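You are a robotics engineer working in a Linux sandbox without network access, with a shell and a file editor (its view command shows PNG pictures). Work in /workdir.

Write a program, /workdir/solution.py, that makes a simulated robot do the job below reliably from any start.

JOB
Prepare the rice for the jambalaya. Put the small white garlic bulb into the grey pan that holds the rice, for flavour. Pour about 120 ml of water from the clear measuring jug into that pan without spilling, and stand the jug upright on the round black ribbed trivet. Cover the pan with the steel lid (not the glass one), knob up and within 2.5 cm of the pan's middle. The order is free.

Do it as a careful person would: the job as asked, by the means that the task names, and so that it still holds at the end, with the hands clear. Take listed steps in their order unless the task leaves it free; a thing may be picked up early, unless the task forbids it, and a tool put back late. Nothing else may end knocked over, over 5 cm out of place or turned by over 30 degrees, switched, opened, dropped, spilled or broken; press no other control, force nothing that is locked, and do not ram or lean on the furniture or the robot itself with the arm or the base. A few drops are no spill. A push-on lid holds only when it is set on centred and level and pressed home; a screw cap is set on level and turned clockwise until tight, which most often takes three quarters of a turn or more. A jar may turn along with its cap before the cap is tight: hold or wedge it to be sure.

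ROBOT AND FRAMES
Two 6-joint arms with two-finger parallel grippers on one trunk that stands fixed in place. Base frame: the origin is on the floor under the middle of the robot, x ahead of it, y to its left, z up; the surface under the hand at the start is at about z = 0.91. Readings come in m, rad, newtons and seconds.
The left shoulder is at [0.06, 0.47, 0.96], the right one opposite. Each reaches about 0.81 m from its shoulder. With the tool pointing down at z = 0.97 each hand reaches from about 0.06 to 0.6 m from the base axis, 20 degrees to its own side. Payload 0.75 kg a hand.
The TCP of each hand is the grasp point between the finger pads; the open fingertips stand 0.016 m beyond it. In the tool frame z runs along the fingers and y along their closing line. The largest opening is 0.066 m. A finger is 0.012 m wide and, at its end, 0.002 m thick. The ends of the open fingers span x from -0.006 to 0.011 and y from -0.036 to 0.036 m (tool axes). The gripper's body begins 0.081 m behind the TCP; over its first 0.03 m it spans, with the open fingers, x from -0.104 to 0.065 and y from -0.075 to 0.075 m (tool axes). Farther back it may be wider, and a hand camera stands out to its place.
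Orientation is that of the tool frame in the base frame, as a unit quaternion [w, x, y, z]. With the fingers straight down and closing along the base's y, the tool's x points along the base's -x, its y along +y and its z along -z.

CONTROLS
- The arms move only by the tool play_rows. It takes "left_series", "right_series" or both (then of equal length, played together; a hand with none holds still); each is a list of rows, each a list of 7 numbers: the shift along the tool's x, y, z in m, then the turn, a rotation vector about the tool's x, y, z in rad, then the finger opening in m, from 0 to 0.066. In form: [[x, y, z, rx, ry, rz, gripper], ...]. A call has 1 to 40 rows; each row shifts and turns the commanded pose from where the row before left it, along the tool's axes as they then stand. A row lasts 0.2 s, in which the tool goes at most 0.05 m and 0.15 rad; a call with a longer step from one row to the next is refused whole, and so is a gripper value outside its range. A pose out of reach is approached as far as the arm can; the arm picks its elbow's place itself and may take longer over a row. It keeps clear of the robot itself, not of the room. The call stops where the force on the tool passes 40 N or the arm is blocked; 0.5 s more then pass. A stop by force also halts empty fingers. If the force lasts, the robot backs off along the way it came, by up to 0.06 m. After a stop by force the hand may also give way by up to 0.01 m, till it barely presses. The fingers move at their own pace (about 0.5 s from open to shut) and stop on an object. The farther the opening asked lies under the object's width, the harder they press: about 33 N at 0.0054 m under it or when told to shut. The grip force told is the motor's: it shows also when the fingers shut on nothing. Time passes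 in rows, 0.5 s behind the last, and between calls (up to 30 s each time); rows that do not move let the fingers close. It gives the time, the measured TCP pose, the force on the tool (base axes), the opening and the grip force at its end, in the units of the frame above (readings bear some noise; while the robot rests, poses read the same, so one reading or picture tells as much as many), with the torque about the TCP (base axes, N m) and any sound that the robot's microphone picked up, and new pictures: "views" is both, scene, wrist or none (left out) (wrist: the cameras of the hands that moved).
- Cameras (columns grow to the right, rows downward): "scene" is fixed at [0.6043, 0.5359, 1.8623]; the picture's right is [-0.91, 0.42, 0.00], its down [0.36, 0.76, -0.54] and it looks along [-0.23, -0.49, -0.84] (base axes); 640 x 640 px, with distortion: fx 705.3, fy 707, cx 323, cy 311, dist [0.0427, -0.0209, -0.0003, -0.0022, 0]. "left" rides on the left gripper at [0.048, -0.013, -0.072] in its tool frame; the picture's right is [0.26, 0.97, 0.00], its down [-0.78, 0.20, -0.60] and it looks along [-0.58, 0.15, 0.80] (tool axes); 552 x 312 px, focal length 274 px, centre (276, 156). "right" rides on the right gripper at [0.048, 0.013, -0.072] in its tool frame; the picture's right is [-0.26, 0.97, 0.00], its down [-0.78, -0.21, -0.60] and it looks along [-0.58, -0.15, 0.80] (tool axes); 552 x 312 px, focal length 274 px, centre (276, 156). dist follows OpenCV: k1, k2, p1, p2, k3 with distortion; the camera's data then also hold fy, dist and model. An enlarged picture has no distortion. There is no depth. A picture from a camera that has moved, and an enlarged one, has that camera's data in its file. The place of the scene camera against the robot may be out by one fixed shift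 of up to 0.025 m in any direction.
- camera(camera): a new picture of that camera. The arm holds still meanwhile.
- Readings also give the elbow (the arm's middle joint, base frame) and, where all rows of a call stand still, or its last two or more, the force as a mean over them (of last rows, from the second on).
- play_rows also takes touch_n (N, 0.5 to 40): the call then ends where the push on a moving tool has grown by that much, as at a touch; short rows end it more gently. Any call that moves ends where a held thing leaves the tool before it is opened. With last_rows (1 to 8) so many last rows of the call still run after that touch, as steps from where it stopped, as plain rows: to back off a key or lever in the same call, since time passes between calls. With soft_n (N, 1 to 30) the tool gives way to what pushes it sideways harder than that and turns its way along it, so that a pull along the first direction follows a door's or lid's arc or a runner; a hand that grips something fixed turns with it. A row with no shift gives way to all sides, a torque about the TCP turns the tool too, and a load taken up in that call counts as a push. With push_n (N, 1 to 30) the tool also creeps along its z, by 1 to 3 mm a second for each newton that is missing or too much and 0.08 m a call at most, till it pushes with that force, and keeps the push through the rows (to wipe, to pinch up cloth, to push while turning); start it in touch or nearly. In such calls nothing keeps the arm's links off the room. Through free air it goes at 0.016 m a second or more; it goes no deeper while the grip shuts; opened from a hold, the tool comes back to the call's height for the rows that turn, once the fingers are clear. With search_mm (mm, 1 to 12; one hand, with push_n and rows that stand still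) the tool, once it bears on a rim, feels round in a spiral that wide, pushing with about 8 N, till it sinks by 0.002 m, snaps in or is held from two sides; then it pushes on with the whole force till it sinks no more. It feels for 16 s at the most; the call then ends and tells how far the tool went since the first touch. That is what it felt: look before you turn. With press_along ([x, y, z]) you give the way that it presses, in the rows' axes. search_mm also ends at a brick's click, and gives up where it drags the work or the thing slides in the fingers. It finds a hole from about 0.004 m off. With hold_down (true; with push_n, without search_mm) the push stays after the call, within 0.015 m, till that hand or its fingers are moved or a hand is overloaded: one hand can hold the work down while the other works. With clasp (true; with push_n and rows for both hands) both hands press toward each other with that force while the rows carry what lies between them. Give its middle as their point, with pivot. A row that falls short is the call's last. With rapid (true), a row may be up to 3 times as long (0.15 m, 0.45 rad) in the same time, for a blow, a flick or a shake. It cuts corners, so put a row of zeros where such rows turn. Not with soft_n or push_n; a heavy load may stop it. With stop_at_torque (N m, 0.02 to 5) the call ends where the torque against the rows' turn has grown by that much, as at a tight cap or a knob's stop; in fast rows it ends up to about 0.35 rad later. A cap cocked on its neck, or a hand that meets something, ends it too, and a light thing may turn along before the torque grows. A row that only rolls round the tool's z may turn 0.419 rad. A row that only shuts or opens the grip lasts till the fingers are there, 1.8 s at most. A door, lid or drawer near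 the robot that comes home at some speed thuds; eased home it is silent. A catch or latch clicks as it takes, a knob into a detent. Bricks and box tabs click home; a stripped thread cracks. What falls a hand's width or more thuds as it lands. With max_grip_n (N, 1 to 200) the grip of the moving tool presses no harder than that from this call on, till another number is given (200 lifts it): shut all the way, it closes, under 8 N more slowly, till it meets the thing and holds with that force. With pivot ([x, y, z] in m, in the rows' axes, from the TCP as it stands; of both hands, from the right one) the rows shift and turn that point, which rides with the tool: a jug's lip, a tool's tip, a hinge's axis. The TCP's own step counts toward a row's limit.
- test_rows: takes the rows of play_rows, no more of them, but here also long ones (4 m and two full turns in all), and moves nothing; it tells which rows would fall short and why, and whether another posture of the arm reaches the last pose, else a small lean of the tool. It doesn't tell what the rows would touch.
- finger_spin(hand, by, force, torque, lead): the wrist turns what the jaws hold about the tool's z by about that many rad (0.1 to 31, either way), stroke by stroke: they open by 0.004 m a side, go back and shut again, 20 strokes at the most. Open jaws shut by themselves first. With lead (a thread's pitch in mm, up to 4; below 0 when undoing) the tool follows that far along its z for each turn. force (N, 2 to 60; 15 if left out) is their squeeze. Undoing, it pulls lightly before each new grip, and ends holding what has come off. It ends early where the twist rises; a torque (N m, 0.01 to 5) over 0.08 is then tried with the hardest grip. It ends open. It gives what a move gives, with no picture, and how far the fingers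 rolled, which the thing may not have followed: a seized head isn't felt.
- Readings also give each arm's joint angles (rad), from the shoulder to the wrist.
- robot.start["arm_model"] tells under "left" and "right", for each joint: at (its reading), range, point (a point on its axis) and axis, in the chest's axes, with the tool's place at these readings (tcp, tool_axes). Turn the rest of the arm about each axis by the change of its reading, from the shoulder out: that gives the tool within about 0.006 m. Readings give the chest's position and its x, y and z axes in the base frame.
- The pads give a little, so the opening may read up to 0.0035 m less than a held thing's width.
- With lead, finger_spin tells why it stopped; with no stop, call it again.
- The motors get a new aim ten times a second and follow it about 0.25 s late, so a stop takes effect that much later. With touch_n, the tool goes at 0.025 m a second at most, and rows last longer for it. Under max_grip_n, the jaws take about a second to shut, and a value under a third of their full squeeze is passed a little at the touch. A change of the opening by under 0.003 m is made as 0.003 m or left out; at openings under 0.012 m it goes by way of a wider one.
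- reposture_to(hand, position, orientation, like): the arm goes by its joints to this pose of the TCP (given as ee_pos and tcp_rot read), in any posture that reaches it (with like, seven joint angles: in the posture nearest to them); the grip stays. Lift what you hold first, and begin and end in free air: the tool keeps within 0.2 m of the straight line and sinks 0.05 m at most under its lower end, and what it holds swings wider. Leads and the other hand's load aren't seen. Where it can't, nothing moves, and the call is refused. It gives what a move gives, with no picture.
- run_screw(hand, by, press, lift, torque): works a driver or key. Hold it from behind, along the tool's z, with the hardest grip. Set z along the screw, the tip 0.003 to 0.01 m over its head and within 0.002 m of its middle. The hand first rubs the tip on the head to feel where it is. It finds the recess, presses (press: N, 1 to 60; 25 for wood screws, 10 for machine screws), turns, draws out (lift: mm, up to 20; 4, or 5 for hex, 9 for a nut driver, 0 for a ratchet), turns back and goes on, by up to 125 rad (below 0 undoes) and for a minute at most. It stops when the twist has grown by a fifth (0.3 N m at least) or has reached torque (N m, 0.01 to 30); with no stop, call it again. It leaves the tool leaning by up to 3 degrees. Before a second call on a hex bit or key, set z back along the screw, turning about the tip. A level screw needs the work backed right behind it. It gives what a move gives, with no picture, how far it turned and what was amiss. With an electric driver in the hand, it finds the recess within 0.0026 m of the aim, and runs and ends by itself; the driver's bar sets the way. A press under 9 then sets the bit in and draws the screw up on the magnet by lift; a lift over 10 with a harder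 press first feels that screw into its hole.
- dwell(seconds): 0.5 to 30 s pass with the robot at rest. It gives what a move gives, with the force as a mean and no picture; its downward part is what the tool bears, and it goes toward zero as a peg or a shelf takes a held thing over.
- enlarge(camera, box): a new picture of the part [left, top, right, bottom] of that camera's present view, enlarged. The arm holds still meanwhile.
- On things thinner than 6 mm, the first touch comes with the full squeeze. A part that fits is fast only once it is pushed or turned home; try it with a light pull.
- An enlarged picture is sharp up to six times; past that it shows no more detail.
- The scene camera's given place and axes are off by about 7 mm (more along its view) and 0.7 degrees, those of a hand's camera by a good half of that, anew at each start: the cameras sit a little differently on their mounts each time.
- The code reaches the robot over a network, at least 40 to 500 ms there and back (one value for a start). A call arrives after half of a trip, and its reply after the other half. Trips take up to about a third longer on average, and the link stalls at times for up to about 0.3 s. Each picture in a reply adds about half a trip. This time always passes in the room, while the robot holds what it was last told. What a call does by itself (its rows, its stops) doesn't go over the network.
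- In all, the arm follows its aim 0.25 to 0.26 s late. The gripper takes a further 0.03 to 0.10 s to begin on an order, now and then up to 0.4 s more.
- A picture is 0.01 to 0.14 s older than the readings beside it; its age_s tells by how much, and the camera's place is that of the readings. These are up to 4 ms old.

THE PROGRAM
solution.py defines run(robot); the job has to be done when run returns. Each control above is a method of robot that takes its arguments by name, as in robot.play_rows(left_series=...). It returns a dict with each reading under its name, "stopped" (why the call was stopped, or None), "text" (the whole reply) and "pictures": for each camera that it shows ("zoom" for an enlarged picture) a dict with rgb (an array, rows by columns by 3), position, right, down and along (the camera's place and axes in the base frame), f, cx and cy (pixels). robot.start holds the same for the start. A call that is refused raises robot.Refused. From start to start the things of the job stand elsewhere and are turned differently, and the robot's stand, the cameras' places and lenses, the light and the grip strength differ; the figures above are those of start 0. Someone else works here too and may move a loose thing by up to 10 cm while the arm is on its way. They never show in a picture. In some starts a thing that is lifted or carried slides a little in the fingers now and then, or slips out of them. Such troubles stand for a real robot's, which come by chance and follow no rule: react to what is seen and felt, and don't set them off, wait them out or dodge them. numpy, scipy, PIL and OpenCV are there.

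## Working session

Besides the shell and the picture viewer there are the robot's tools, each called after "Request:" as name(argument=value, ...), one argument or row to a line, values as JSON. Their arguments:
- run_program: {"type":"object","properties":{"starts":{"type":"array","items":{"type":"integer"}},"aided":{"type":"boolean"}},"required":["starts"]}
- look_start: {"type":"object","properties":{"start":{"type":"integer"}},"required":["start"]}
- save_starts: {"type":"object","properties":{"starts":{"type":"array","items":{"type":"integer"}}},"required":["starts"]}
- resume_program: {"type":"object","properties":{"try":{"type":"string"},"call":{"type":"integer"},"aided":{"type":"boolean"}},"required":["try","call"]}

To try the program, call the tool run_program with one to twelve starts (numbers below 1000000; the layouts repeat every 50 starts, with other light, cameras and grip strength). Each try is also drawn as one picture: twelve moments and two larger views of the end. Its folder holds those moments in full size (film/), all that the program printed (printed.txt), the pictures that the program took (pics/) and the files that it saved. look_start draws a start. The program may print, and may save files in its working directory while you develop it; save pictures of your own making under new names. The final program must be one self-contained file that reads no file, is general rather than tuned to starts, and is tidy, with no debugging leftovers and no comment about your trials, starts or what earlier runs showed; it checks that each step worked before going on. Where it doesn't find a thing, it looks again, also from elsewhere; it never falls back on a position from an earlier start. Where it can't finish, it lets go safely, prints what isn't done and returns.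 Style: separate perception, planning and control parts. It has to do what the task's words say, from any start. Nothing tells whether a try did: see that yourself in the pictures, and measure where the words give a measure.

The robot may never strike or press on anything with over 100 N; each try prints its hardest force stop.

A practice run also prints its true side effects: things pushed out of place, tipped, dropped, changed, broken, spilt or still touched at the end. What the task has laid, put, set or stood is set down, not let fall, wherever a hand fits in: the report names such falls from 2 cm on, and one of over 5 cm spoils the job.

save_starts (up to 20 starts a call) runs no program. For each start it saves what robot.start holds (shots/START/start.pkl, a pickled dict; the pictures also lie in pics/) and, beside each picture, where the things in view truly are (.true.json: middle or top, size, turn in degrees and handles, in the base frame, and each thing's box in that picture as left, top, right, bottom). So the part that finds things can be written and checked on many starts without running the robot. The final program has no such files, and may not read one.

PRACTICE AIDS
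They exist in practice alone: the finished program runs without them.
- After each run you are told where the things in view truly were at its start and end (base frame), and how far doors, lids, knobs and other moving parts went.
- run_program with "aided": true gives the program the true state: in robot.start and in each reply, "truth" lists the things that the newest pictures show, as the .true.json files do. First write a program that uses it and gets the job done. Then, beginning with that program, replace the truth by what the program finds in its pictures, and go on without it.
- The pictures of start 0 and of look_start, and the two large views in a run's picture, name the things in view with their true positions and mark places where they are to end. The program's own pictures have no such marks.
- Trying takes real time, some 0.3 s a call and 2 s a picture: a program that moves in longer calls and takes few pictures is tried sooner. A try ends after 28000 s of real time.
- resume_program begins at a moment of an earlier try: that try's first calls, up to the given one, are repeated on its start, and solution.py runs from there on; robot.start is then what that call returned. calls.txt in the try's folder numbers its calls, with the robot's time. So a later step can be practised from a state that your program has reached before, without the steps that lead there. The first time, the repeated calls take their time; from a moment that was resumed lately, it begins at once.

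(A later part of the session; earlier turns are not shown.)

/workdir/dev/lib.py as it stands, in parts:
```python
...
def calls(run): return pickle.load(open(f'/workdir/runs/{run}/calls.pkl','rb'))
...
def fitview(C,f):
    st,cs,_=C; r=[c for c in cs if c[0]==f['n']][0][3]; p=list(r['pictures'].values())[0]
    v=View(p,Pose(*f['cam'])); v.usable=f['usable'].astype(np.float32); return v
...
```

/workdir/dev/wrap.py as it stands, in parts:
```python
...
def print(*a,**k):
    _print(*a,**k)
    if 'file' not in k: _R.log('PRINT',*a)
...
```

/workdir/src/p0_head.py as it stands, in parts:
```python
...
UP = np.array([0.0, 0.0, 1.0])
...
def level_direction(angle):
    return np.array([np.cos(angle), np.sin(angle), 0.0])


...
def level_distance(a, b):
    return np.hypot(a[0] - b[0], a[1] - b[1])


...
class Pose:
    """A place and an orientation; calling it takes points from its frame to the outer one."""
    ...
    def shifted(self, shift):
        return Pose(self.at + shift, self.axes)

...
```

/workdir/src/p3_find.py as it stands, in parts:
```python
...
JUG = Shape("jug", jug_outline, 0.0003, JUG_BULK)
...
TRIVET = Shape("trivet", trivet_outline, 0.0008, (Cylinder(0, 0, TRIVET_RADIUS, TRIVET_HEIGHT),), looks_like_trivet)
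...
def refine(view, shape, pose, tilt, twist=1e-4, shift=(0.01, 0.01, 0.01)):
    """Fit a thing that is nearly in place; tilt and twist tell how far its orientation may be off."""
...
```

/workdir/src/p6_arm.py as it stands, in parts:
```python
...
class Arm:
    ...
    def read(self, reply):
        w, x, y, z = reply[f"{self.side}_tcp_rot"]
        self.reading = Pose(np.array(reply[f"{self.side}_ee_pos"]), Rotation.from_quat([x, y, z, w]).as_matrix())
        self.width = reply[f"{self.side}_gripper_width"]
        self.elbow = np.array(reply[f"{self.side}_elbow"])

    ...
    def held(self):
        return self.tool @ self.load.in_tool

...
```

```bash
cd /workdir; cat dev/wrap.py dev/lib.py dev/fits.py dev/ed.py dev/few.py; ls runs | tail -30
```

```text
# ---------------- development wrapper
import pickle, time, traceback
np.set_printoptions(precision=4, suppress=True, linewidth=200)
_TN={'pan':'rice pan','steel lid':'steel lid','trivet':'trivet','garlic':'garlic bulb','jug':'measuring jug'}
class _Rec:
    def __init__(s,robot): s.robot=robot; s.start=robot.start; s.Refused=robot.Refused; s.n=0; s.calls=[]; s.fits=[]; s.T={}; s.t=0; s.note(robot.start); s.f=open('log.txt','w')
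    def note(s,r):
        seen=set()
        for t in r.get('truth',[]):
            if 'centre' in t and t['name'] not in seen: s.T[t['name']]=t; seen.add(t['name'])
        s.t=r.get('time_s',s.t)
    def log(s,*a): print(f'[{s.n} {s.t:.0f}s]',*a,file=s.f,flush=True)
    def __getattr__(s,name):
        def f(**kw):
            t0=time.time(); r=getattr(s.robot,name)(**kw); s.n+=1; s.note(r); s.calls.append((s.n,name,kw,dict(r),time.time()-t0))
            extra=[l for l in r['text'].split('\n') if not l.startswith(('left_','right_','time_s','chest','left joints','right joints','stops so far','taken')) and 'of its own' not in l]
            if extra: s.log(name,extra)
            return r
        return f
def _true(name):
    t=_R.T.get(_TN[name])
    if t is None: return None
    c=np.array(t['centre'],float); c[2]=t['foot_top_z'][0]; a=rad(t['yaw'])
    if name=='jug': c=c-0.013*level_direction(a)
    return Pose(c,yawed(a)),t['tilt']
_mm=lambda v:np.round(np.asarray(v)*1000).astype(int).tolist()
def _note(view,shape,guess,s,least,who,t0,args=None):
    _R.fits.append(dict(n=_R.n,who=who,shape=[k for k in('JUG','JUG_BODY','PAN','LID','TRIVET','GARLIC') if globals()[k] is shape][0],cam=(view.camera.at,view.camera.axes),usable=view.usable>0,guess=(guess.at,guess.axes),args=args,pose=s and (s.pose.at,s.pose.axes),merit=s and s.merit,truth=_R.T.get(_TN[shape.name])))
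    if s is None: _R.log(who,shape.name,'NONE'); return None
    tr=_true(shape.name); h=UP*shape.height/2
    _R.log(who,shape.name,f'sup {s.support:.2f}/{s.snugness:.2f}/{s.shown:.2f}{"" if s.beats(least) else " REJECTED"} shift',_mm(s.pose(h)-guess(h)),'turn',np.degrees(rotvec_of(s.pose.axes@guess.axes.T)).round(1),f'tilt {np.degrees(s.pose.tilt):.1f}',(f'true {_mm(s.pose.at-tr[0].at)} t{tr[1]}'+(f' y{np.degrees(wrapped(s.pose.yaw-tr[0].yaw)):.0f}' if shape is JUG else '')) if tr and who!='home_in' else '')
_locate=locate
def locate(view,shape,guess,across,vertical,tilt,least=0.45,swing=np.pi):
    who=traceback.extract_stack(limit=2)[0].name
    if who=='locate': return _locate(view,shape,guess,across,vertical,tilt,least)
    t0=time.time(); s=_locate(view,shape,guess,across,vertical,tilt,least,swing)
    _note(view,shape,guess,s or _locate(view,shape,guess,across,vertical,tilt,-1.0,swing),least if s else 2,who,t0,(across,vertical,tilt,least,swing))
    return s
_refine=refine
def refine(view,shape,pose,*a,**k):
    s=_refine(view,shape,pose,*a,**k)
    if traceback.extract_stack(limit=2)[0].name=='drift': _note(view,shape,pose,s,0.35,'drift',0)
    return s
_register=register
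def register(view,things,tcp,angle):
    s=_register(view,things,tcp,angle)
    _R.fits.append(dict(n=_R.n,who='register',shape=None,cam=(view.camera.at,view.camera.axes),usable=view.usable>0,things={k:(things[globals()[k]].at,things[globals()[k]].axes) for k in('JUG','PAN','LID','TRIVET','GARLIC') if globals()[k] in things},tcp=tcp,angle=angle,pose=s and (s.pose.at,s.pose.axes),merit=s and s.merit))
    _R.log('register',s and f'sup {s.support:.2f}/{s.shown:.2f} tcp {_mm(s.pose.inverse()(tcp)-tcp)} turn {np.degrees(rotvec_of(s.pose.axes.T)).round(1)}')
    return s
_sf=sight_fingers
def sight_fingers(view,tool,opening,across):
    P=_sf(view,tool,opening,across)
    _R.fits.append(dict(n=_R.n,who='fingers',shape=None,cam=(view.camera.at,view.camera.axes),usable=view.usable>0,guess=(tool.at,tool.axes),opening=opening,pose=P and (P.at,P.axes),merit=None))
    _R.log('fingers',P and f'in tool {_mm(tool.inverse()(P.at))} turn {np.degrees(rotvec_of(tool.axes.T@P.axes)).round(1)}'); return P
_gs=garlic_shows_in
def garlic_shows_in(view,pan):
    r=_gs(view,pan); _R.log('garlic shows',r); return r
_wi=water_in
def water_in(view,jug,**k):
    r=_wi(view,jug,**k)
    if 'step' not in k: _R.log('water %.1f keeps at %.2f'%(r,np.degrees(tilt_keeping(r))))
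    return r
def _traced(cls,name,after):
    f=getattr(cls,name)
    def g(self,*a,**k):
        try: r=f(self,*a,**k)
        except Exception as e: _R.log(name,'raised',repr(e)); raise
        _R.log(name,after(self,a,r)); return r
    setattr(cls,name,g)
_traced(Arm,'settle',lambda s,a,r:f'{s.side} left {_mm(a[0].at-s.tool.at)} {np.degrees(s.tool.gap_to(a[0])[1]):.1f}deg q2 {_mm(s.leads.edges[:,1])} offset {_mm(s.offset)} twist {np.degrees(rotvec_of(s.twist)).round(1)}')
_traced(Arm,'grip',lambda s,a,r:f'{a[0].shape.name} rim={a[0].grip is BY_RIM} width {s.width} truth {_R.T.get(_TN[a[0].shape.name],{}).get("centre")}')
_traced(Arm,'lower',lambda s,a,r:f'left {_mm(a[0].at-s.tool.at)} truth {_R.T.get(_TN[s.load.shape.name],{}).get("centre")}')
_traced(Arm,'release',lambda s,a,r:f'width {s.width} tool {s.tool.at}')
_traced(Job,'tip',lambda s,a,r:f'aimed {np.degrees(a[1]):.2f} reached {np.degrees(r):.2f}')
_ro=Job.route_of
def _route_of(plan,purpose):
    g=plan.route[-1] if plan.route else None
    _R.log('plan',purpose,f'{plan.cost:.2f}',g and f'{g.at} heading {np.degrees(wrapped(bearing(g.axes[:,1])-np.pi/2)):.0f} lean {np.degrees(np.arccos(-g.axes[2,2])):.0f}'); return _ro(plan,purpose)
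Job.route_of=staticmethod(_route_of)
_print=print
def print(*a,**k):
    _print(*a,**k)
    if 'file' not in k: _R.log('PRINT',*a)
_run=run
def run(robot):
    global _R
    _R=_Rec(robot)
    try: (_MAIN if '_MAIN' in globals() else _run)(_R)
    except Exception: print(traceback.format_exc())
    finally: pickle.dump((_R.start,_R.calls,_R.fits),open('calls.pkl','wb'))
import sys,glob,pickle,json,time
import numpy as np
np.set_printoptions(precision=4,suppress=True,linewidth=200)
for f in sorted(glob.glob('/workdir/src/p*.py')): exec(compile(open(f).read(),f,'exec'))
def shot(s):
    d=pickle.load(open(f'/workdir/shots/{s}/start.pkl','rb')); T={}
    for c in ['scene','left','right']:
        for t in json.load(open(f'/workdir/shots/{s}/pics/000_{c}.true.json'))['things']:
            if 'centre' in t: T.setdefault(t['name'],t)
            elif t['name']=='trivet': T.setdefault('trivet',dict(t,centre=t['top'][:2]+[0.919]))
    return d,T
def tool_of(r,side):
    q=r[side+'_tcp_rot']; return Pose(np.array(r[side+'_ee_pos']),Rotation.from_quat([*q[1:],q[0]]).as_matrix())
def draw(view,curves,scale=1,crop=None,col=(0,0,255),im=None,every=2):
    if im is None: im=cv2.resize(view.rgb[...,::-1].astype(np.uint8),None,fx=scale,fy=scale,interpolation=cv2.INTER_CUBIC)
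    for k,p in curves:
        for u,v in ((view.project(p)[::every]+0.5)*scale-0.5).round().astype(int):
            if 0<=u<im.shape[1] and 0<=v<im.shape[0]: im[v,u]=col; im[min(v+1,im.shape[0]-1),u]=col
    return im
def mont(ims,cols,name='a.png',scale=1):
    rows=[]
    for k in range(0,len(ims),cols):
        r=ims[k:k+cols]; H=max(i.shape[0] for i in r)
        rows.append(np.hstack([np.pad(i,((0,H-i.shape[0]),(0,0),(0,0))) for i in r]))
    W=max(r.shape[1] for r in rows)
    im=np.vstack([np.pad(r,((0,0),(0,W-r.shape[1]),(0,0))) for r in rows])
    if scale!=1: im=cv2.resize(im,None,fx=scale,fy=scale,interpolation=cv2.INTER_AREA)
    cv2.imwrite('/workdir/pics/'+name,im)
def calls(run): return pickle.load(open(f'/workdir/runs/{run}/calls.pkl','rb'))
def truths(r):
    T={}
    for t in r.get('truth',[]):
        if 'centre' in t: T.setdefault(t['name'],t)
    return T
def true_pose(T,name):
    t=T[name]; c=np.array(t['centre'],float); c[2]=t.get('foot_top_z',[0.91])[0]; a=rad(t['yaw'])
    if name=='measuring jug': c=c-0.013*level_direction(a)
    return Pose(c,yawed(a))
def flank(eye,heights,radii,kind):
    slope=np.gradient(radii,heights); rho=np.hypot(eye[0],eye[1])
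    half=np.arccos(np.clip((radii+slope*(eye[2]-heights))/rho,-1,1)); out=[]
    for s in (1,-1):
        a=bearing(eye)+s*half; p=np.column_stack([radii*np.cos(a),radii*np.sin(a),heights]); out.append((kind,p[::s]))
    return out
def mount_of(st,side):
    p=st['pictures'][side]; M=tool_of(st,side).inverse()@View.reported_camera(p); v=View(p,M); c=finger_outline(0.066)
    g=np.mgrid[-12:13:1.5,-12:13:1.5,-8:9:4].reshape(3,-1).T/1000
    f=fit_outline(v,c,Pose(g[match(v,c,2.0,g).argmax()],np.eye(3)),[0.005]*3+[0.007]*3,6)
    return f.pose.inverse()@M
def handview(r,last,side,M):
    T=tool_of(last,side); v=View(r['pictures'][side],T@M)
    for sd in(1,-1): v.hide(T(np.vstack([finger_corners(last[side+'_gripper_width'],sd,z) for z in(0.016,-0.045,-0.07)])))
    return v,T
def fitview(C,f):
    st,cs,_=C; r=[c for c in cs if c[0]==f['n']][0][3]; p=list(r['pictures'].values())[0]
    v=View(p,Pose(*f['cam'])); v.usable=f['usable'].astype(np.float32); return v
def showfit(C,f,scale=1,pose=None):
    v=fitview(C,f)
    if f['who']=='register':
        im=cv2.resize((v.rgb[...,::-1]*(0.6+0.4*v.usable[...,None])).astype(np.uint8),None,fx=scale,fy=scale,interpolation=cv2.INTER_CUBIC)
        cs=[(k,Pose(*P)(q)) for sh,P in f['things'].items() for k,q in globals()[sh].curves(v,Pose(*P))]
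        draw(v,cs,scale,im=im,col=(255,0,0),every=4); P=pose or (f['pose'] and Pose(*f['pose']))
        if P: draw(v,[(k,P(q)) for k,q in cs],scale,im=im)
        cv2.putText(im,f"{f['n']} reg {f['merit'] and round(f['merit'],2)}",(4,14),0,0.5,(0,255,0),1); return im
    if f['who']=='fingers':
        g=Pose(*f['guess']); cs=finger_silhouette(g.inverse()(v.camera.at),f['opening'])
        im=cv2.resize((v.rgb[...,::-1]*(0.6+0.4*v.usable[...,None])).astype(np.uint8),None,fx=scale,fy=scale,interpolation=cv2.INTER_CUBIC)
        draw(v,[(k,g(p)) for k,p in cs],scale,im=im,col=(255,0,0),every=3)
        if f['pose']: draw(v,[(k,Pose(*f['pose'])(p)) for k,p in cs],scale,im=im,every=1)
        cv2.putText(im,f"{f['n']} fingers",(4,14),0,0.5,(0,255,0),1); return im
    S=globals()[f['shape']]; g=Pose(*f['guess'])
    im=cv2.resize((v.rgb[...,::-1]*(0.6+0.4*v.usable[...,None])).astype(np.uint8),None,fx=scale,fy=scale,interpolation=cv2.INTER_CUBIC)
    draw(v,[(k,g(p)) for k,p in S.curves(v,g)],scale,im=im,col=(255,0,0),every=3)
    P=pose or (f['pose'] and Pose(*f['pose']))
    if P: draw(v,[(k,P(p)) for k,p in S.curves(v,P)],scale,im=im,col=(0,0,255),every=2)
    cv2.putText(im,f"{f['n']} {f['who']} {f['merit'] and round(f['merit'],2)}",(4,14),0,0.5,(0,255,0),1); return im
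# fits.py cols scale run:n,n,n ...
exec(open('/workdir/dev/lib.py').read())
ims=[]
for a in sys.argv[3:]:
    run,ns=a.split(':'); C=calls(run)
    for f in C[2]:
        if (ns.isalpha() and (ns==f['who'] or ns.upper()==f['shape'])) or str(f['n']) in ns.split(','): ims.append(showfit(C,f,float(sys.argv[2])))
mont(ims,int(sys.argv[1]))
def sub(f,a,b,n=1):
    p='/workdir/'+f; s=open(p).read(); assert s.count(a)>=1,(f,a)
    assert n!=1 or s.count(a)==1,(f,a,s.count(a)); open(p,'w').write(s.replace(a,b))
ATTEMPTS=3
014_start27
014_start7
015_start0
015_start15
015_start27
015_start7
016_start0
016_start15
016_start27
016_start7
017_start0
017_start15
017_start27
017_start7
018_start0
018_start10
018_start11
018_start21
018_start26
018_start27
018_start30
018_start8
019_start0
019_start1
019_start18
019_start26
019_start27
019_start48
019_start5
019_start8
```

```bash
cd /workdir; grep -n -E "drift|confirm|PRINT|raised" runs/019_start18/log.txt | cut -c1-220 | tail -40; echo; grep -n -E "drift|confirm|PRINT|raised" runs/019_start1/log.txt | cut -c1-220| tail -14; echo;  grep -n -E "sight_held|drift|confirm|PRINT|raised|lower|release" runs/019_start0/log.txt | cut -c1-220| tail -40
```

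```text
1:[4 5s] confirm pan sup 0.81/0.66/1.00 shift [0, 0, 0] turn [ 0.1  0.5 -0. ] tilt 0.5 true [-19, -13, -10] t0
2:[6 5s] confirm steel lid sup 0.88/0.86/1.00 shift [0, 1, 2] turn [-0.8 -0.4 -0. ] tilt 0.9 true [-19, -12, 2] t0
3:[8 5s] confirm trivet sup 0.71/0.69/1.00 shift [-1, 7, 9] turn [-0.9 -0.4  0. ] tilt 1.0 
4:[10 5s] confirm jug sup 0.80/0.68/1.00 shift [3, 3, 0] turn [-0.9  0.4 89.2] tilt 0.9 true [-18, -23, 0] t0 y0
6:[12 5s] confirm garlic sup 0.82/0.56/1.00 shift [3, 3, 14] turn [-0.1  0.   0. ] tilt 0.1 true [-17, -10, 14] t0
9:[18 28s] drift pan sup 0.80/0.65/1.00 shift [0, 0, 0] turn [-0. -0. -0.] tilt 0.0 true [-19, -13, 0] t0
10:[19 28s] confirm garlic sup 0.82/0.56/1.00 shift [2, 3, 14] turn [-0.1  0.  -0. ] tilt 0.1 true [-17, -10, 14] t0
23:[32 55s] confirm pan sup 0.81/0.66/1.00 shift [0, 0, 0] turn [0.  0.1 0. ] tilt 0.1 true [-19, -13, 0] t0
29:[38 76s] drift pan sup 0.87/0.74/0.60 shift [1, 2, 4] turn [-0.  -0.2 -0. ] tilt 0.2 true [-19, -12, 4] t0
31:[42 83s] drift pan sup 0.85/0.70/0.64 shift [0, 0, 0] turn [ 0. -0.  0.] tilt 0.1 true [-19, -13, 0] t0
33:[51 139s] drift pan sup 0.87/0.74/0.49 shift [1, 1, 4] turn [-0.1 -0.2 -0. ] tilt 0.2 true [-19, -12, 4] t0
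37:[62 178s] confirm pan sup 0.81/0.66/1.00 shift [0, 0, 0] turn [ 0.  0. -0.] tilt 0.0 true [-19, -13, 0] t0
38:[63 178s] confirm jug sup 0.80/0.68/1.00 shift [0, 1, 0] turn [-0.8 -0.3  0. ] tilt 0.9 true [-18, -23, 0] t0 y0
43:[67 192s] drift jug sup 0.82/0.68/1.00 shift [0, 1, 0] turn [-0.7 -0.3 -0.5] tilt 0.7 true [-19, -23, 0] t0 y-0
46:[71 197s] drift jug sup 0.83/0.69/0.94 shift [0, 1, 0] turn [-0.7 -0.3 -0.5] tilt 0.7 true [-19, -23, 0] t0 y-0
51:[75 202s] drift jug sup 0.79/0.65/0.73 shift [0, 3, 2] turn [-0.5 -0.2 -0.7] tilt 0.5 true [-18, -21, 2] t0 y-1
54:[79 206s] confirm pan sup 0.81/0.66/1.00 shift [0, 0, 0] turn [0.  0.1 0. ] tilt 0.1 true [-19, -13, 0] t0
63:[89 246s] drift pan sup 0.75/0.62/1.00 shift [0, 0, 0] turn [-0. -0. -0.] tilt 0.0 true [-19, -14, 0] t0
68:[100 299s] drift pan sup 0.71/0.59/1.00 shift [0, 0, 0] turn [-0.  0.  0.] tilt 0.1 true [-19, -13, 0] t0
73:[111 356s] drift pan sup 0.72/0.60/1.00 shift [0, 0, 0] turn [-0.  0. -0.] tilt 0.0 true [-19, -13, 0] t0
77:[119 390s] confirm trivet sup 0.72/0.70/1.00 shift [-1, 8, 9] turn [-0.9 -0.4  0. ] tilt 1.0 true [-17, -13, 9] t0
82:[124 405s] drift trivet sup 0.33/0.27/0.94 REJECTED shift [-1, 3, 1] turn [-0.  0.  0.] tilt 0.0 true [-17, -18, 1] t0
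83:[125 407s] PRINT Trying again, because the trivet is not where it was.
84:[126 407s] confirm trivet sup 0.49/0.47/0.92 shift [-1, 8, 9] turn [-0.9 -0.3  0. ] tilt 1.0 true [-17, -13, 9] t0
88:[129 411s] drift trivet sup 0.31/0.28/1.00 REJECTED shift [0, 0, 2] turn [-0.   0.1  0. ] tilt 0.1 true [-16, -20, 2] t0
89:[130 414s] PRINT Trying again, because the trivet is not where it was.
90:[131 414s] confirm trivet sup 0.51/0.49/1.00 shift [-1, 8, 9] turn [-0.9 -0.4  0. ] tilt 1.0 true [-17, -13, 9] t0
94:[134 418s] drift trivet sup 0.31/0.28/1.00 REJECTED shift [0, 0, 3] turn [-0.   0.1  0. ] tilt 0.1 true [-16, -20, 3] t0
95:[135 422s] PRINT Stopping, because the trivet is not where it was. Not done: pour the water and stand the jug on the trivet, cover the pan.

80:[106 309s] drift trivet sup 0.70/0.66/0.21 shift [0, 0, 0] turn [ 0. -0.  0.] tilt 0.0 true [28, -10, 0] t0
82:[111 318s] drift trivet sup 0.70/0.65/0.48 shift [-2, 0, 3] turn [-0.1 -0.1  0. ] tilt 0.1 true [27, -10, 3] t0
84:[116 330s] confirm jug sup 0.82/0.70/1.00 shift [1, 1, -4] turn [-0.2 -0.3 -0.5] tilt 0.4 true [34, -10, -4] t0 y-1
86:[116 330s] PRINT Water poured into the pan: 115 ml
87:[117 330s] confirm steel lid sup 0.86/0.83/0.88 shift [0, 0, 0] turn [-0.1 -0.4  0. ] tilt 0.4 true [32, -11, 0] t0
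101:[132 362s] confirm pan sup 0.95/0.76/0.97 shift [0, 0, 1] turn [0.1 0.  0. ] tilt 0.1 true [30, -8, 1] t0
106:[136 371s] drift pan sup 0.96/0.82/0.51 shift [1, 0, -1] turn [-0.  0. -0.] tilt 0.0 true [31, -7, -1] t0
108:[140 378s] drift pan sup 0.95/0.87/0.29 shift [1, 0, -1] turn [-0.2  0.1 -0. ] tilt 0.2 true [32, -8, -1] t0
110:[145 391s] confirm steel lid sup 0.94/0.87/1.00 shift [4, -1, 7] turn [ 0.  -2.7  0. ] tilt 2.7 true [31, -8, 5] t3
111:[145 391s] PRINT Trying again, because the steel lid is not where it was set down.
112:[146 391s] confirm steel lid sup 0.94/0.87/1.00 shift [4, -1, 7] turn [ 0.  -2.7  0. ] tilt 2.7 true [31, -8, 5] t3
113:[147 391s] confirm steel lid sup 0.94/0.87/1.00 shift [4, -1, 7] turn [ 0.  -2.7  0. ] tilt 2.7 true [31, -8, 5] t3
114:[175 471s] PRINT Trying again, because the steel lid is nowhere to be seen.
115:[203 546s] PRINT Stopping, because the steel lid is nowhere to be seen. Not done: cover the pan.

58:[81 232s] sight_held jug sup 0.81/0.66/0.78 shift [6, 2, 4] turn [ 0.4 -3.7 -4.7] tilt 4.0 true [-8, 3, 4] t4 y-4
60:[86 245s] lower left [0, -1, 4] truth [0.369, -0.347, 0.983]
61:[88 247s] release width 0.0359 tool [ 0.31   -0.3225  1.0343]
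62:[91 255s] confirm jug sup 0.82/0.70/1.00 shift [1, 1, -5] turn [-0.5 -0.3  5.1] tilt 0.6 true [-12, 1, -5] t0 y0
67:[95 269s] drift jug sup 0.85/0.67/1.00 shift [-1, -3, -4] turn [-0.3 -0.1  0.2] tilt 0.3 true [-13, 2, -4] t0 y1
70:[98 273s] drift jug sup 0.83/0.69/1.00 shift [-1, -3, -4] turn [-0.3 -0.1  0.3] tilt 0.3 true [-13, 2, -4] t0 y1
75:[103 281s] drift jug sup 0.72/0.59/1.00 shift [1, -2, -4] turn [-0.3 -0.2  0. ] tilt 0.3 true [-12, 3, -4] t0 y-2
77:[106 285s] sight_held jug sup 0.78/0.65/1.00 shift [8, -2, -5] turn [-0.1 -0.7  0.4] tilt 5.3 true [-20, -2, 4] t6 y0
78:[107 285s] confirm pan sup 0.88/0.68/1.00 shift [0, 0, 0] turn [0.  0.1 0. ] tilt 0.1 true [-14, 10, 0] t0
81:[109 294s] sight_held jug sup 0.82/0.73/1.00 shift [-5, 9, -8] turn [-4.9  2.8 -1. ] tilt 7.1 true [-18, -2, 7] t7 y1
83:[112 300s] sight_held jug sup 0.84/0.72/1.00 shift [-2, 2, -2] turn [-0.1  0.5  0.1] tilt 1.2 true [-15, 3, -2] t1 y0
85:[114 305s] sight_held jug sup 0.84/0.71/1.00 shift [0, 0, 0] turn [-0.1  0.2 -0.2] tilt 0.7 true [-14, 5, -3] t0 y-1
88:[116 315s] drift pan sup 0.89/0.69/1.00 shift [0, 0, 0] turn [ 0.  0. -0.] tilt 0.0 true [-14, 10, 0] t0
90:[121 334s] sight_held jug sup 0.83/0.68/1.00 shift [0, 1, 1] turn [-0.   0.2 -0.2] tilt 1.3 true [-14, 3, -2] t1 y0
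93:[124 347s] drift pan sup 0.89/0.69/1.00 shift [0, 0, 0] turn [0.  0.1 0. ] tilt 0.1 true [-14, 10, 0] t0
95:[130 369s] sight_held jug sup 0.85/0.72/1.00 shift [-1, 0, 1] turn [ 0.6  2.8 -0. ] tilt 2.8 true [-17, 4, 0] t3 y0
98:[133 384s] drift pan sup 0.79/0.67/1.00 shift [0, 1, 1] turn [0.  0.1 0. ] tilt 0.1 true [-14, 10, 1] t0
100:[139 408s] sight_held jug sup 0.85/0.66/1.00 shift [-13, 2, 10] turn [2.9 9.4 0.4] tilt 9.1 true [-25, 7, 9] t9 y0
103:[142 423s] drift pan sup 0.85/0.68/1.00 shift [0, 0, 1] turn [0.  0.1 0. ] tilt 0.1 true [-14, 10, 1] t0
105:[148 448s] sight_held jug sup 0.27/0.21/1.00 REJECTED shift [-17, -4, 7] turn [-1.   4.7  4.2] tilt 4.8 true [-13, -4, 1] t12 y5
106:[148 448s] sight_held jug sup 0.80/0.64/1.00 shift [-23, 5, 18] turn [ 2.6 11.9 -0.2] tilt 11.8 true [-28, 9, 13] t12 y0
108:[149 448s] confirm trivet sup 0.53/0.50/1.00 shift [0, 6, 7] turn [-0.2 -0.1 -0. ] tilt 0.2 true [-12, 13, 7] t0
111:[151 458s] sight_held jug sup 0.36/0.26/0.96 REJECTED shift [-16, 3, 15] turn [-0.3  0.5 -6.2] tilt 1.3 true [-13, -5, 5] t12 y-7
112:[151 458s] sight_held jug sup 0.38/0.28/0.98 REJECTED shift [-14, 7, 17] turn [ 1.5  5.3 -7.8] tilt 6.1 true [-17, 2, 7] t12 y-8
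114:[153 469s] drift trivet sup 0.48/0.44/1.00 shift [0, 3, 3] turn [-0.2 -0.1 -0. ] tilt 0.3 true [-12, 9, 3] t0
115:[159 482s] lower left [1, 0, 19] truth [0.55, -0.29, 1.008]
116:[160 482s] drift trivet sup 0.60/0.56/1.00 shift [0, 2, 3] turn [-0.3 -0.1 -0. ] tilt 0.3 true [-12, 9, 3] t0
117:[162 484s] release width 0.0309 tool [ 0.5163 -0.3863  1.0128]
118:[165 493s] confirm jug sup 0.76/0.65/1.00 shift [-16, 19, -4] turn [-0.3 -0.1 -1.4] tilt 0.3 true [-11, 4, -4] t0 y1
120:[165 493s] PRINT Water poured into the pan: 123 ml
121:[166 493s] confirm steel lid sup 0.83/0.82/1.00 shift [0, 0, 0] turn [-0.4 -0.2 -0. ] tilt 0.5 true [-15, 11, 0] t0
135:[185 534s] confirm pan sup 0.88/0.68/1.00 shift [0, 0, 0] turn [0.  0.1 0. ] tilt 0.1 true [-14, 10, 0] t0
138:[187 542s] sight_held steel lid sup 0.85/0.83/0.56 shift [3, 0, 12] turn [-5.9  2.1  0. ] tilt 5.4 true [-15, 8, 12] t5
140:[192 555s] sight_held steel lid sup 0.90/0.89/0.54 shift [0, -1, -1] turn [-0.1  0.1  0. ] tilt 0.1 true [-14, 11, 0] t0
141:[193 555s] drift pan sup 0.88/0.83/0.45 shift [0, 0, -1] turn [-0. -0. -0.] tilt 0.0 true [-14, 9, -1] t0
142:[196 563s] lower left [-1, -2, -3] truth [0.515, -0.019, 1.035]
143:[197 563s] drift pan sup 0.88/0.85/0.23 shift [1, 0, 0] turn [ 0. -0. -0.] tilt 0.0 true [-14, 9, 0] t0
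144:[199 566s] release width 0.0659 tool [ 0.5032 -0.0125  1.0403]
145:[202 574s] confirm steel lid sup 0.86/0.79/1.00 shift [1, 0, 3] turn [-0.3 -0.2  0. ] tilt 0.4 true [-14, 10, 0] t0
146:[202 574s] PRINT Done.
```

```bash
cd /workdir; python3 dev/fits.py 3 0.9 019_start18:8,119,124,126 019_start0:149,153 && echo ok
```

```text
ok
```

View /workdir/pics/a.png

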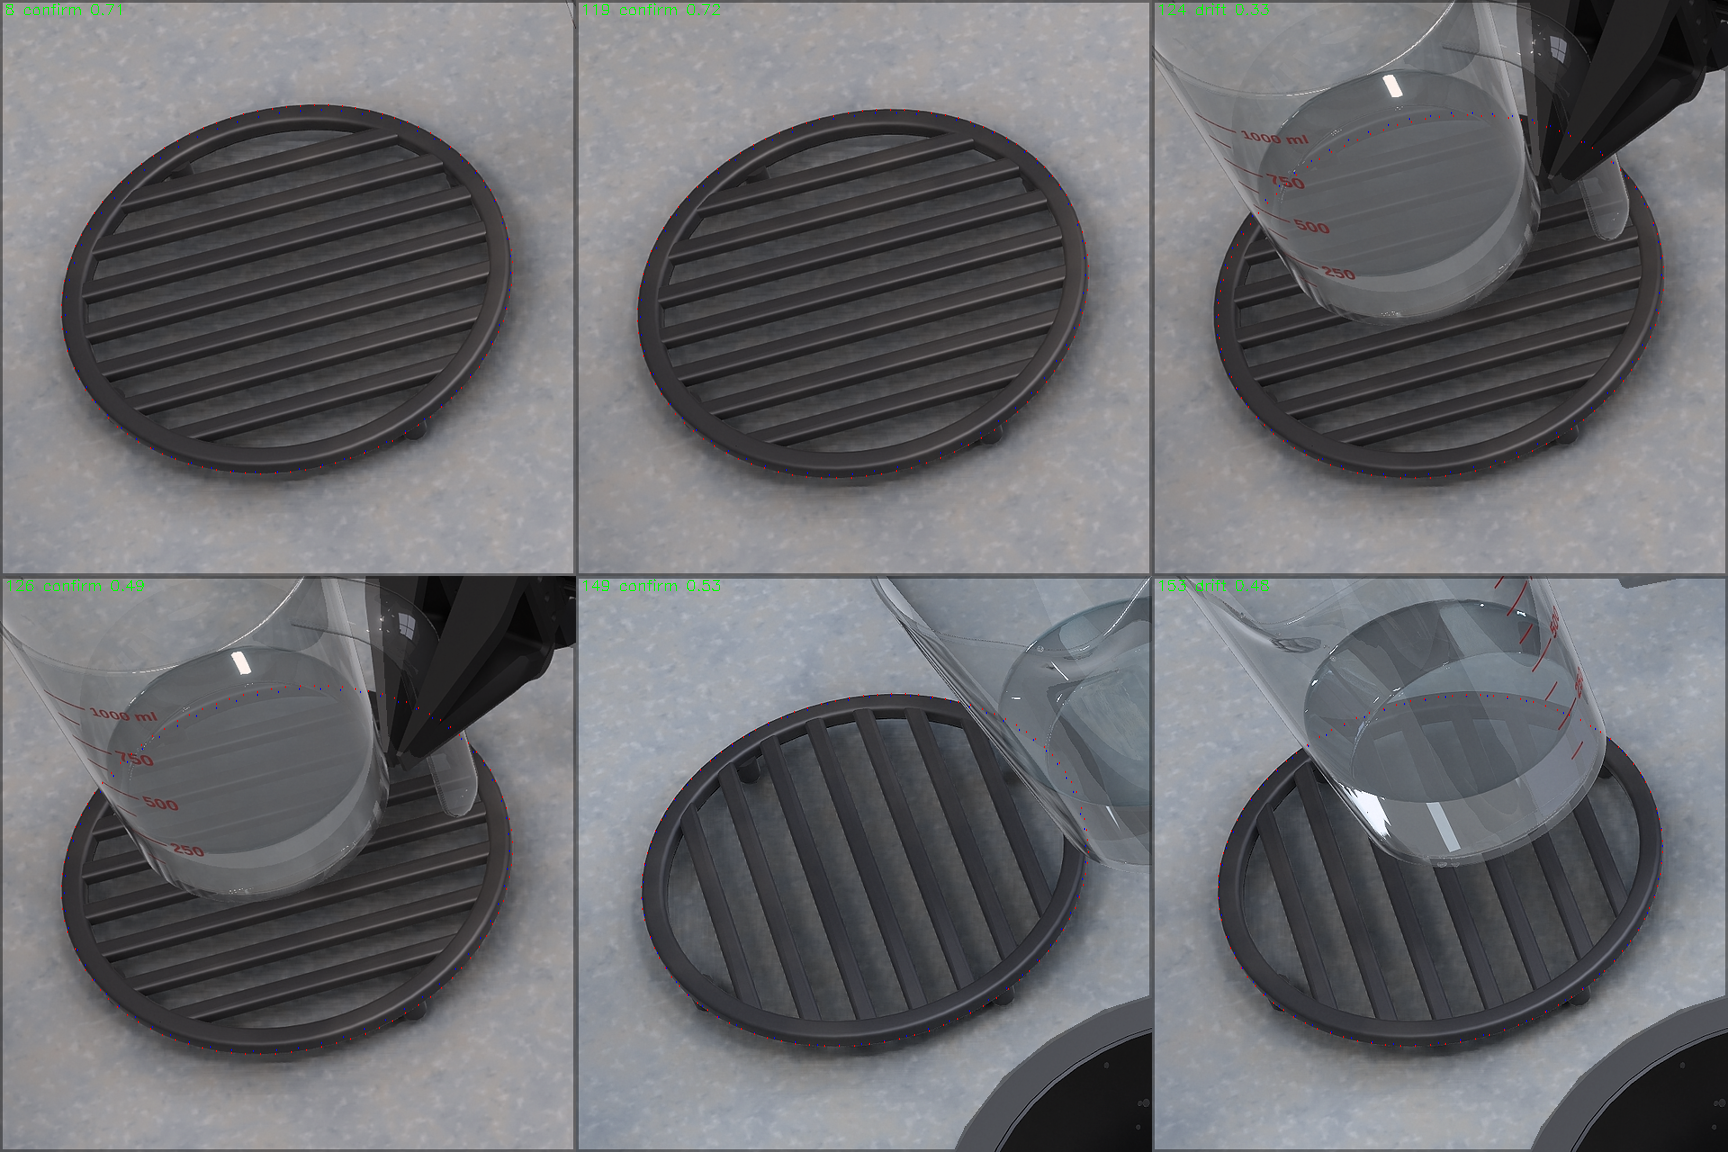

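```bash
cd /workdir; grep -h -E "confirm trivet" runs/01[6-9]*/log.txt | cut -c1-150; grep -h -E "drift trivet" runs/01[6-9]*/log.txt | cut -c1-120; echo; grep -h -E "drift" runs/01[6-9]*/log.txt | awk '{for(i=1;i<=NF;i++) if($i=="sup") print $(i+1), $4}' | sort | head -30
```

```text
[8 6s] confirm trivet sup 0.70/1.00 shift [0, 3, 4] turn [-0.4 -0.1  0. ] tilt 0.4 true [-12, 11, 4] t0
[84 151s] confirm trivet sup 0.45/1.00 REJECTED shift [1, 10, 11] turn [-0.2  0.3 -0. ] tilt 0.4 true [-11, 17, 11] t0
[86 158s] confirm trivet sup 0.71/1.00 shift [0, 4, 4] turn [-0.4 -0.1 -0. ] tilt 0.4 true [-12, 10, 4] t0
[8 5s] confirm trivet sup 0.77/1.00 shift [0, -3, 5] turn [ 0.5 -0.4 -0. ] tilt 0.6 
[70 122s] confirm trivet sup 0.77/1.00 shift [0, -3, 5] turn [ 0.5 -0.4 -0. ] tilt 0.6 true [-15, -25, 5] t0
[8 5s] confirm trivet sup 0.70/1.00 shift [0, 0, 1] turn [-0.2  0.1 -0. ] tilt 0.3 
[78 136s] confirm trivet sup 0.70/1.00 shift [1, 0, 2] turn [-0.1 -0.   0. ] tilt 0.1 true [3, -41, 2] t0
[8 5s] confirm trivet sup 0.67/1.00 shift [-1, 0, 0] turn [-0.2  0.3  0. ] tilt 0.3 
[75 111s] confirm trivet sup 0.50/0.94 REJECTED shift [3, 3, 5] turn [ 0.2  0.  -0. ] tilt 0.2 true [15, 13, 5] t0
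[78 118s] confirm trivet sup 0.67/1.00 shift [1, 1, 2] turn [-0.   0.2 -0. ] tilt 0.2 true [13, 11, 2] t0
[8 6s] confirm trivet sup 0.70/0.68/1.00 shift [0, 3, 4] turn [-0.4 -0.1  0. ] tilt 0.4 true [-12, 11, 4] t0
[8 6s] confirm trivet sup 0.77/0.75/1.00 shift [0, -3, 5] turn [ 0.5 -0.4 -0. ] tilt 0.6 
[89 206s] confirm trivet sup 0.77/0.75/1.00 shift [0, -3, 5] turn [ 0.5 -0.4 -0. ] tilt 0.6 true [-15, -25, 5] t0
[8 5s] confirm trivet sup 0.70/0.68/1.00 shift [0, 0, 1] turn [-0.2  0.1 -0. ] tilt 0.3 
[8 5s] confirm trivet sup 0.67/0.66/1.00 shift [-1, 0, 0] turn [-0.2  0.3  0. ] tilt 0.3 
[88 184s] confirm trivet sup 0.67/0.65/1.00 shift [1, 1, 2] turn [-0.   0.2 -0. ] tilt 0.2 true [13, 11, 2] t0
[8 6s] confirm trivet sup 0.70/0.68/1.00 shift [0, 3, 4] turn [-0.4 -0.1  0. ] tilt 0.4 true [-12, 11, 4] t0
[8 5s] confirm trivet sup 0.82/0.79/1.00 shift [0, 0, 1] turn [-0.1  0.1 -0. ] tilt 0.1 true [13, -24, 1] t0
[133 383s] confirm trivet sup 0.81/0.77/1.00 shift [1, 0, 2] turn [ 0.  -0.1 -0. ] tilt 0.1 true [14, -24, 2] t0
[8 6s] confirm trivet sup 0.83/0.78/1.00 shift [0, 0, 2] turn [-0.2 -0.1  0. ] tilt 0.2 
[137 447s] confirm trivet sup 0.82/0.77/1.00 shift [0, 0, 1] turn [-0.1  0.1 -0. ] tilt 0.1 true [18, -5, 1] t0
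[8 5s] confirm trivet sup 0.87/0.86/1.00 shift [0, 0, 3] turn [-1.  -0.2 -0. ] tilt 1.0 true [10, -7, 3] t0
[123 302s] confirm trivet sup 0.87/0.86/1.00 shift [0, 0, 3] turn [-1.  -0.2 -0. ] tilt 1.0 true [10, -7, 3] t0
[11 10s] confirm trivet sup 0.82/0.77/1.00 shift [0, 0, 0] turn [-0.   0.2  0. ] tilt 0.2 true [-16, -1, 0] t0
[8 5s] confirm trivet sup 0.70/0.68/1.00 shift [0, 0, 1] turn [-0.2  0.1 -0. ] tilt 0.3 
[8 5s] confirm trivet sup 0.80/0.77/1.00 shift [0, -2, 3] turn [ 0.4 -0.   0. ] tilt 0.4 true [5, -11, 3] t0
[164 507s] confirm trivet sup 0.80/0.77/1.00 shift [0, -2, 3] turn [ 0.4 -0.   0. ] tilt 0.4 true [5, -11, 3] t0
[12 13s] confirm trivet sup 0.81/0.78/1.00 shift [-1, 0, 0] turn [0.2 0.2 0. ] tilt 0.3 
[8 6s] confirm trivet sup 0.70/0.68/1.00 shift [0, 3, 4] turn [-0.4 -0.1  0. ] tilt 0.4 true [-12, 11, 4] t0
[149 448s] confirm trivet sup 0.53/0.50/1.00 shift [0, 6, 7] turn [-0.2 -0.1 -0. ] tilt 0.2 true [-12, 13, 7] t0
[9 6s] confirm trivet sup 0.70/0.67/1.00 shift [-3, 0, 4] turn [-0.1 -0.4 -0. ] tilt 0.4 true [26, -11, 4] t0
[101 292s] confirm trivet sup 0.80/0.77/1.00 shift [-3, -1, 4] turn [-0.2 -0.4 -0. ] tilt 0.4 true [26, -11, 4] t0
[8 5s] confirm trivet sup 0.71/0.69/1.00 shift [-1, 7, 9] turn [-0.9 -0.4  0. ] tilt 1.0 
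[119 390s] confirm trivet sup 0.72/0.70/1.00 shift [-1, 8, 9] turn [-0.9 -0.4  0. ] tilt 1.0 true [-17, -13, 9] t0
[126 407s] confirm trivet sup 0.49/0.47/0.92 shift [-1, 8, 9] turn [-0.9 -0.3  0. ] tilt 1.0 true [-17, -13, 9] t0
[131 414s] confirm trivet sup 0.51/0.49/1.00 shift [-1, 8, 9] turn [-0.9 -0.4  0. ] tilt 1.0 true [-17, -13, 9] t0
[8 9s] confirm trivet sup 0.82/0.77/1.00 shift [0, 0, 0] turn [-0.   0.2  0. ] tilt 0.2 true [-16, -1, 0] t0
[106 271s] confirm trivet sup 0.82/0.78/1.00 shift [0, 0, 0] turn [-0.   0.2 -0. ] tilt 0.2 true [-16, -1, 0] t0
[8 5s] confirm trivet sup 0.70/0.68/1.00 shift [0, 0, 1] turn [-0.2  0.1 -0. ] tilt 0.3 
[141 414s] confirm trivet sup 0.70/0.68/1.00 shift [1, 0, 2] turn [-0.1 -0.   0. ] tilt 0.1 true [3, -41, 2] t0
[8 6s] confirm trivet sup 0.81/0.78/1.00 shift [0, 0, 1] turn [0.2 0.2 0. ] tilt 0.3 
[126 384s] confirm trivet sup 0.68/0.64/1.00 shift [0, 0, 0] turn [0.2 0.3 0. ] tilt 0.3 true [-3, -19, 0] t0
[8 6s] confirm trivet sup 0.67/0.64/1.00 shift [0, 3, 4] turn [-0.6 -0.3  0. ] tilt 0.6 true [10, 5, 4] t0
[109 309s] confirm trivet sup 0.66/0.64/1.00 shift [0, 4, 4] turn [-0.6 -0.3  0. ] tilt 0.6 true [10, 6, 4] t0
[8 11s] confirm trivet sup 0.82/0.78/1.00 shift [-1, 0, 1] turn [0.2 0.2 0. ] tilt 0.3 
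[104 279s] confirm trivet sup 0.79/0.76/1.00 shift [1, -1, 1] turn [0.  0.1 0. ] tilt 0.1 true [14, 5, 1] t0
[94 170s] drift trivet sup 0.50/1.00 shift [0, 3, 3] turn [-0.2 -0.  -0. ] tilt 0.2 true [-12, 10, 3] t0
[101 184s] drift trivet sup 0.62/1.00 shift [0, 2, 3] turn [-0.3 -0.1  0. ] tilt 0.3 true [-12, 9, 3] t0
[73 132s] drift trivet sup 0.55/1.00 shift [0, -3, 4] turn [ 0.2 -0.1  0. ] tilt 0.2 true [-15, -25, 4] t0
[78 142s] drift trivet sup 0.70/1.00 shift [0, -3, 5] turn [ 0.3 -0.2  0. ] tilt 0.3 true [-15, -25, 5] t0
[94 170s] drift trivet sup 0.50/1.00 shift [1, 0, 1] turn [-0.1  0.   0. ] tilt 0.1 true [3, -41, 1] t0
[98 177s] drift trivet sup 0.55/1.00 shift [1, 0, 1] turn [-0.1  0.1 -0. ] tilt 0.1 true [3, -41, 1] t0
[87 131s] drift trivet sup 0.47/1.00 shift [1, 0, 1] turn [-0.1  0.1  0. ] tilt 0.1 true [12, 11, 1] t0
[95 145s] drift trivet sup 0.60/1.00 shift [1, 0, 1] turn [-0.1  0.1  0. ] tilt 0.2 true [12, 11, 1] t0
[94 224s] drift trivet sup 0.56/0.51/0.92 shift [0, -3, 4] turn [ 0.1 -0.1 -0. ] tilt 0.2 true [-15, -25, 4] t0
[99 235s] drift trivet sup 0.71/0.65/0.85 shift [0, -3, 5] turn [ 0.3 -0.1  0. ] tilt 0.3 true [-15, -25, 5] t0
[92 196s] drift trivet sup 0.48/0.46/1.00 shift [1, 0, 1] turn [-0.1  0.1  0. ] tilt 0.1 true [12, 11, 1] t0
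[97 204s] drift trivet sup 0.58/0.56/1.00 shift [1, 0, 1] turn [-0.1  0.1  0. ] tilt 0.2 true [12, 11, 1] t0
[138 402s] drift trivet sup 0.68/0.64/1.00 shift [1, 0, 1] turn [-0.   0.1  0. ] tilt 0.1 true [13, -24, 1] t0
[144 415s] drift trivet sup 0.75/0.71/1.00 shift [1, 0, 1] turn [-0.   0.1 -0. ] tilt 0.1 true [13, -24, 1] t0
[144 471s] drift trivet sup 0.76/0.72/0.94 shift [0, 0, 1] turn [-0.  0. -0.] tilt 0.0 true [18, -5, 1] t0
[150 483s] drift trivet sup 0.76/0.73/0.85 shift [0, 0, 1] turn [-0.   0.1 -0. ] tilt 0.1 true [18, -5, 1] t0
[127 312s] drift trivet sup 0.76/0.73/0.83 shift [0, 0, 0] turn [-0.1 -0.  -0. ] tilt 0.1 true [10, -7, 0] t0
[132 319s] drift trivet sup 0.80/0.77/0.88 shift [0, 0, 0] turn [-0.1 -0.  -0. ] tilt 0.1 true [10, -7, 0] t0
[173 533s] drift trivet sup 0.54/0.49/1.00 shift [0, -2, 3] turn [ 0.1 -0.   0. ] tilt 0.1 true [5, -11, 3] t0
[178 544s] drift trivet sup 0.73/0.69/1.00 shift [0, -2, 3] turn [ 0.2 -0.1  0. ] tilt 0.2 true [5, -11, 3] t0
[153 469s] drift trivet sup 0.48/0.44/1.00 shift [0, 3, 3] turn [-0.2 -0.1 -0. ] tilt 0.3 true [-12, 9, 3] t0
[160 482s] drift trivet sup 0.60/0.56/1.00 shift [0, 2, 3] turn [-0.3 -0.1 -0. ] tilt 0.3 true [-12, 9, 3] t0
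[106 309s] drift trivet sup 0.70/0.66/0.21 shift [0, 0, 0] turn [ 0. -0.  0.] tilt 0.0 true [28, -10, 0] t0
[111 318s] drift trivet sup 0.70/0.65/0.48 shift [-2, 0, 3] turn [-0.1 -0.1  0. ] tilt 0.1 true [27, -10, 3] t0
[124 405s] drift trivet sup 0.33/0.27/0.94 REJECTED shift [-1, 3, 1] turn [-0.  0.  0.] tilt 0.0 true [-17, -18, 1] t0
[129 411s] drift trivet sup 0.31/0.28/1.00 REJECTED shift [0, 0, 2] turn [-0.   0.1  0. ] tilt 0.1 true [-16, -20, 2] t0
[134 418s] drift trivet sup 0.31/0.28/1.00 REJECTED shift [0, 0, 3] turn [-0.   0.1  0. ] tilt 0.1 true [-16, -20, 3] t0
[112 284s] drift trivet sup 0.76/0.71/1.00 shift [0, 0, 1] turn [ 0.   0.1 -0. ] tilt 0.1 true [-16, -2, 1] t0
[117 291s] drift trivet sup 0.76/0.71/1.00 shift [0, 0, 1] turn [ 0.   0.1 -0. ] tilt 0.1 true [-16, -2, 1] t0
[147 429s] drift trivet sup 0.50/0.47/1.00 shift [1, 0, 1] turn [-0.1  0.  -0. ] tilt 0.1 true [3, -41, 1] t0
[152 437s] drift trivet sup 0.63/0.60/1.00 shift [1, 0, 1] turn [-0.1  0.1 -0. ] tilt 0.1 true [3, -41, 1] t0
[129 390s] drift trivet sup 0.63/0.58/1.00 shift [1, 0, 1] turn [0.1 0.1 0. ] tilt 0.1 true [-3, -19, 1] t0
[134 401s] drift trivet sup 0.76/0.71/0.94 shift [1, 0, 1] turn [0.1 0.1 0. ] tilt 0.1 true [-3, -19, 1] t0
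[114 326s] drift trivet sup 0.46/0.40/1.00 shift [0, 2, 2] turn [-0.1 -0.1 -0. ] tilt 0.2 true [10, 4, 2] t0
[120 338s] drift trivet sup 0.52/0.43/0.90 shift [0, 1, 2] turn [-0.1 -0.1  0. ] tilt 0.2 true [10, 3, 2] t0
[107 285s] drift trivet sup 0.58/0.53/0.90 shift [0, 0, 0] turn [ 0.  0. -0.] tilt 0.1 true [14, 5, 0] t0
[112 295s] drift trivet sup 0.71/0.67/0.88 shift [1, -1, 1] turn [ 0.1  0.1 -0. ] tilt 0.1 true [14, 5, 1] t0

0.18/0.13/1.00 jug
0.19/0.15/1.00 jug
0.24/0.17/1.00 jug
0.28/0.21/1.00 jug
0.31/0.28/1.00 trivet
0.31/0.28/1.00 trivet
0.31/0.76 jug
0.33/0.27/0.94 trivet
0.46/0.40/1.00 trivet
0.47/1.00 trivet
0.48/0.44/1.00 trivet
0.48/0.46/1.00 trivet
0.50/0.47/1.00 trivet
0.50/1.00 trivet
0.50/1.00 trivet
0.52/0.43/0.90 trivet
0.54/0.49/1.00 trivet
0.55/0.43/1.00 jug
0.55/1.00 trivet
0.55/1.00 trivet
0.56/0.51/0.92 trivet
0.57/0.95 jug
0.58/0.53/0.90 trivet
0.58/0.56/1.00 trivet
0.60/0.56/1.00 trivet
0.60/1.00 trivet
0.61/0.46/0.93 jug
0.62/1.00 trivet
0.63/0.58/1.00 trivet
0.63/0.60/1.00 trivet
```

```bash
cd /workdir; cat > dev/drift.py <<'E'
exec(open('/workdir/dev/lib.py').read())
import os
rng=np.random.default_rng(0)
res={}
for run in sorted(os.listdir('runs')):
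    if not run.startswith(('018','019')): continue
    C=calls(run); held=None
    for f in C[2]:
        if f['who']=='sight_held' and f['shape']=='JUG' and f['pose']: held=Pose(*f['pose'])
        if f['who']!='drift': continue
        S=globals()[f['shape']]; known=Pose(*f['guess']); v=fitview(C,f)
        def lev(p,h):
            ray=p.at-v.camera.at; return p.at+ray*(h-p.at[2])/ray[2]
        def test(v,known,tilt,sh):
            s=refine(v,S,known,tilt,0.02 if S is JUG else 1e-4,[sh]*3)
            return s.support-0.3*max(0.6-s.shown,0), s.shown, level_distance(lev(s.pose,known.at[2]),known.at)
        out=[]
        variants=[(0.005,0.004,False),(0.015,0.008,False)]+([(0.015,0.008,True)] if S is TRIVET else [])
        for k,(tilt,sh,hide) in enumerate(variants):
            if hide: v.hide(Pose(known.at+UP*0.04,held.axes)(JUG.hull))
            r=test(v,known,tilt,sh)
            bad=[]
            for d in (0.02,0.04,0.07,0.09):
                a=rng.uniform(0,6.28); b=test(v,known.shifted(d*level_direction(a)),tilt,sh)
                bad.append(b[0] if b[2]<0.008 and b[1]>0.2 else 0)
            res.setdefault((f['shape'],k),[]).append((r[0],r[1],r[2],max(bad)))
for k,r in res.items():
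    r=np.array(r); ok=r[:,1]>0.2
    print(k,len(r),'true lowest',np.sort(r[ok,0])[:9].round(2),'drift',np.sort(r[ok,2])[-5:].round(4),'false top',np.sort(r[:,3])[-6:].round(2),'hidden',(~ok).sum())
E
time python3 dev/drift.py
```

```text
('PAN', 0) 117 true lowest [0.57 0.63 0.67 0.7  0.71 0.72 0.73 0.74 0.75] drift [0.003  0.0032 0.0037 0.0043 0.0063] false top [0.28 0.28 0.28 0.28 0.32 0.34] hidden 1
('PAN', 1) 117 true lowest [0.57 0.63 0.67 0.69 0.7  0.71 0.73 0.73 0.75] drift [0.0028 0.0029 0.0033 0.0037 0.0063] false top [0.3  0.31 0.32 0.32 0.33 0.38] hidden 1
('JUG', 0) 75 true lowest [0.18 0.19 0.24 0.28 0.61 0.72 0.76 0.77 0.78] drift [0.0027 0.0038 0.004  0.0059 0.0075] false top [0.36 0.37 0.37 0.37 0.38 0.39] hidden 0
('JUG', 1) 75 true lowest [0.21 0.23 0.28 0.72 0.73 0.74 0.75 0.75 0.76] drift [0.0028 0.0032 0.0054 0.0073 0.0077] false top [0.35 0.37 0.39 0.4  0.4  0.45] hidden 0
('TRIVET', 0) 25 true lowest [0.31 0.31 0.33 0.46 0.48 0.5  0.52 0.54 0.58] drift [0.0006 0.0007 0.0018 0.0018 0.0019] false top [0.12 0.12 0.13 0.14 0.14 0.19] hidden 0
('TRIVET', 1) 25 true lowest [0.47 0.49 0.5  0.51 0.51 0.52 0.53 0.54 0.58] drift [0.0001 0.0001 0.0002 0.0002 0.0006] false top [0.09 0.09 0.1  0.1  0.11 0.12] hidden 0
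('TRIVET', 2) 25 true lowest [0.49 0.49 0.55 0.56 0.58 0.58 0.59 0.62 0.62] drift [0.0003 0.0003 0.0003 0.0005 0.0006] false top [0.08 0.11 0.11 0.12 0.14 0.33] hidden 1
('LID', 0) 3 true lowest [0.68 0.77 0.78] drift [0.     0.     0.0001] false top [0.07 0.08 0.11] hidden 0
('LID', 1) 3 true lowest [0.68 0.77 0.78] drift [0.     0.     0.0001] false top [0.08 0.1  0.15] hidden 0
('GARLIC', 0) 3 true lowest [0.74 0.83 0.83] drift [0.0001 0.0001 0.0004] false top [0.63 0.67 0.67] hidden 0
('GARLIC', 1) 3 true lowest [0.74 0.83 0.83] drift [0.0001 0.0002 0.0004] false top [0.58 0.66 0.78] hidden 0
real	1m1.623s
user	1m0.726s
sys	0m0.819s
```

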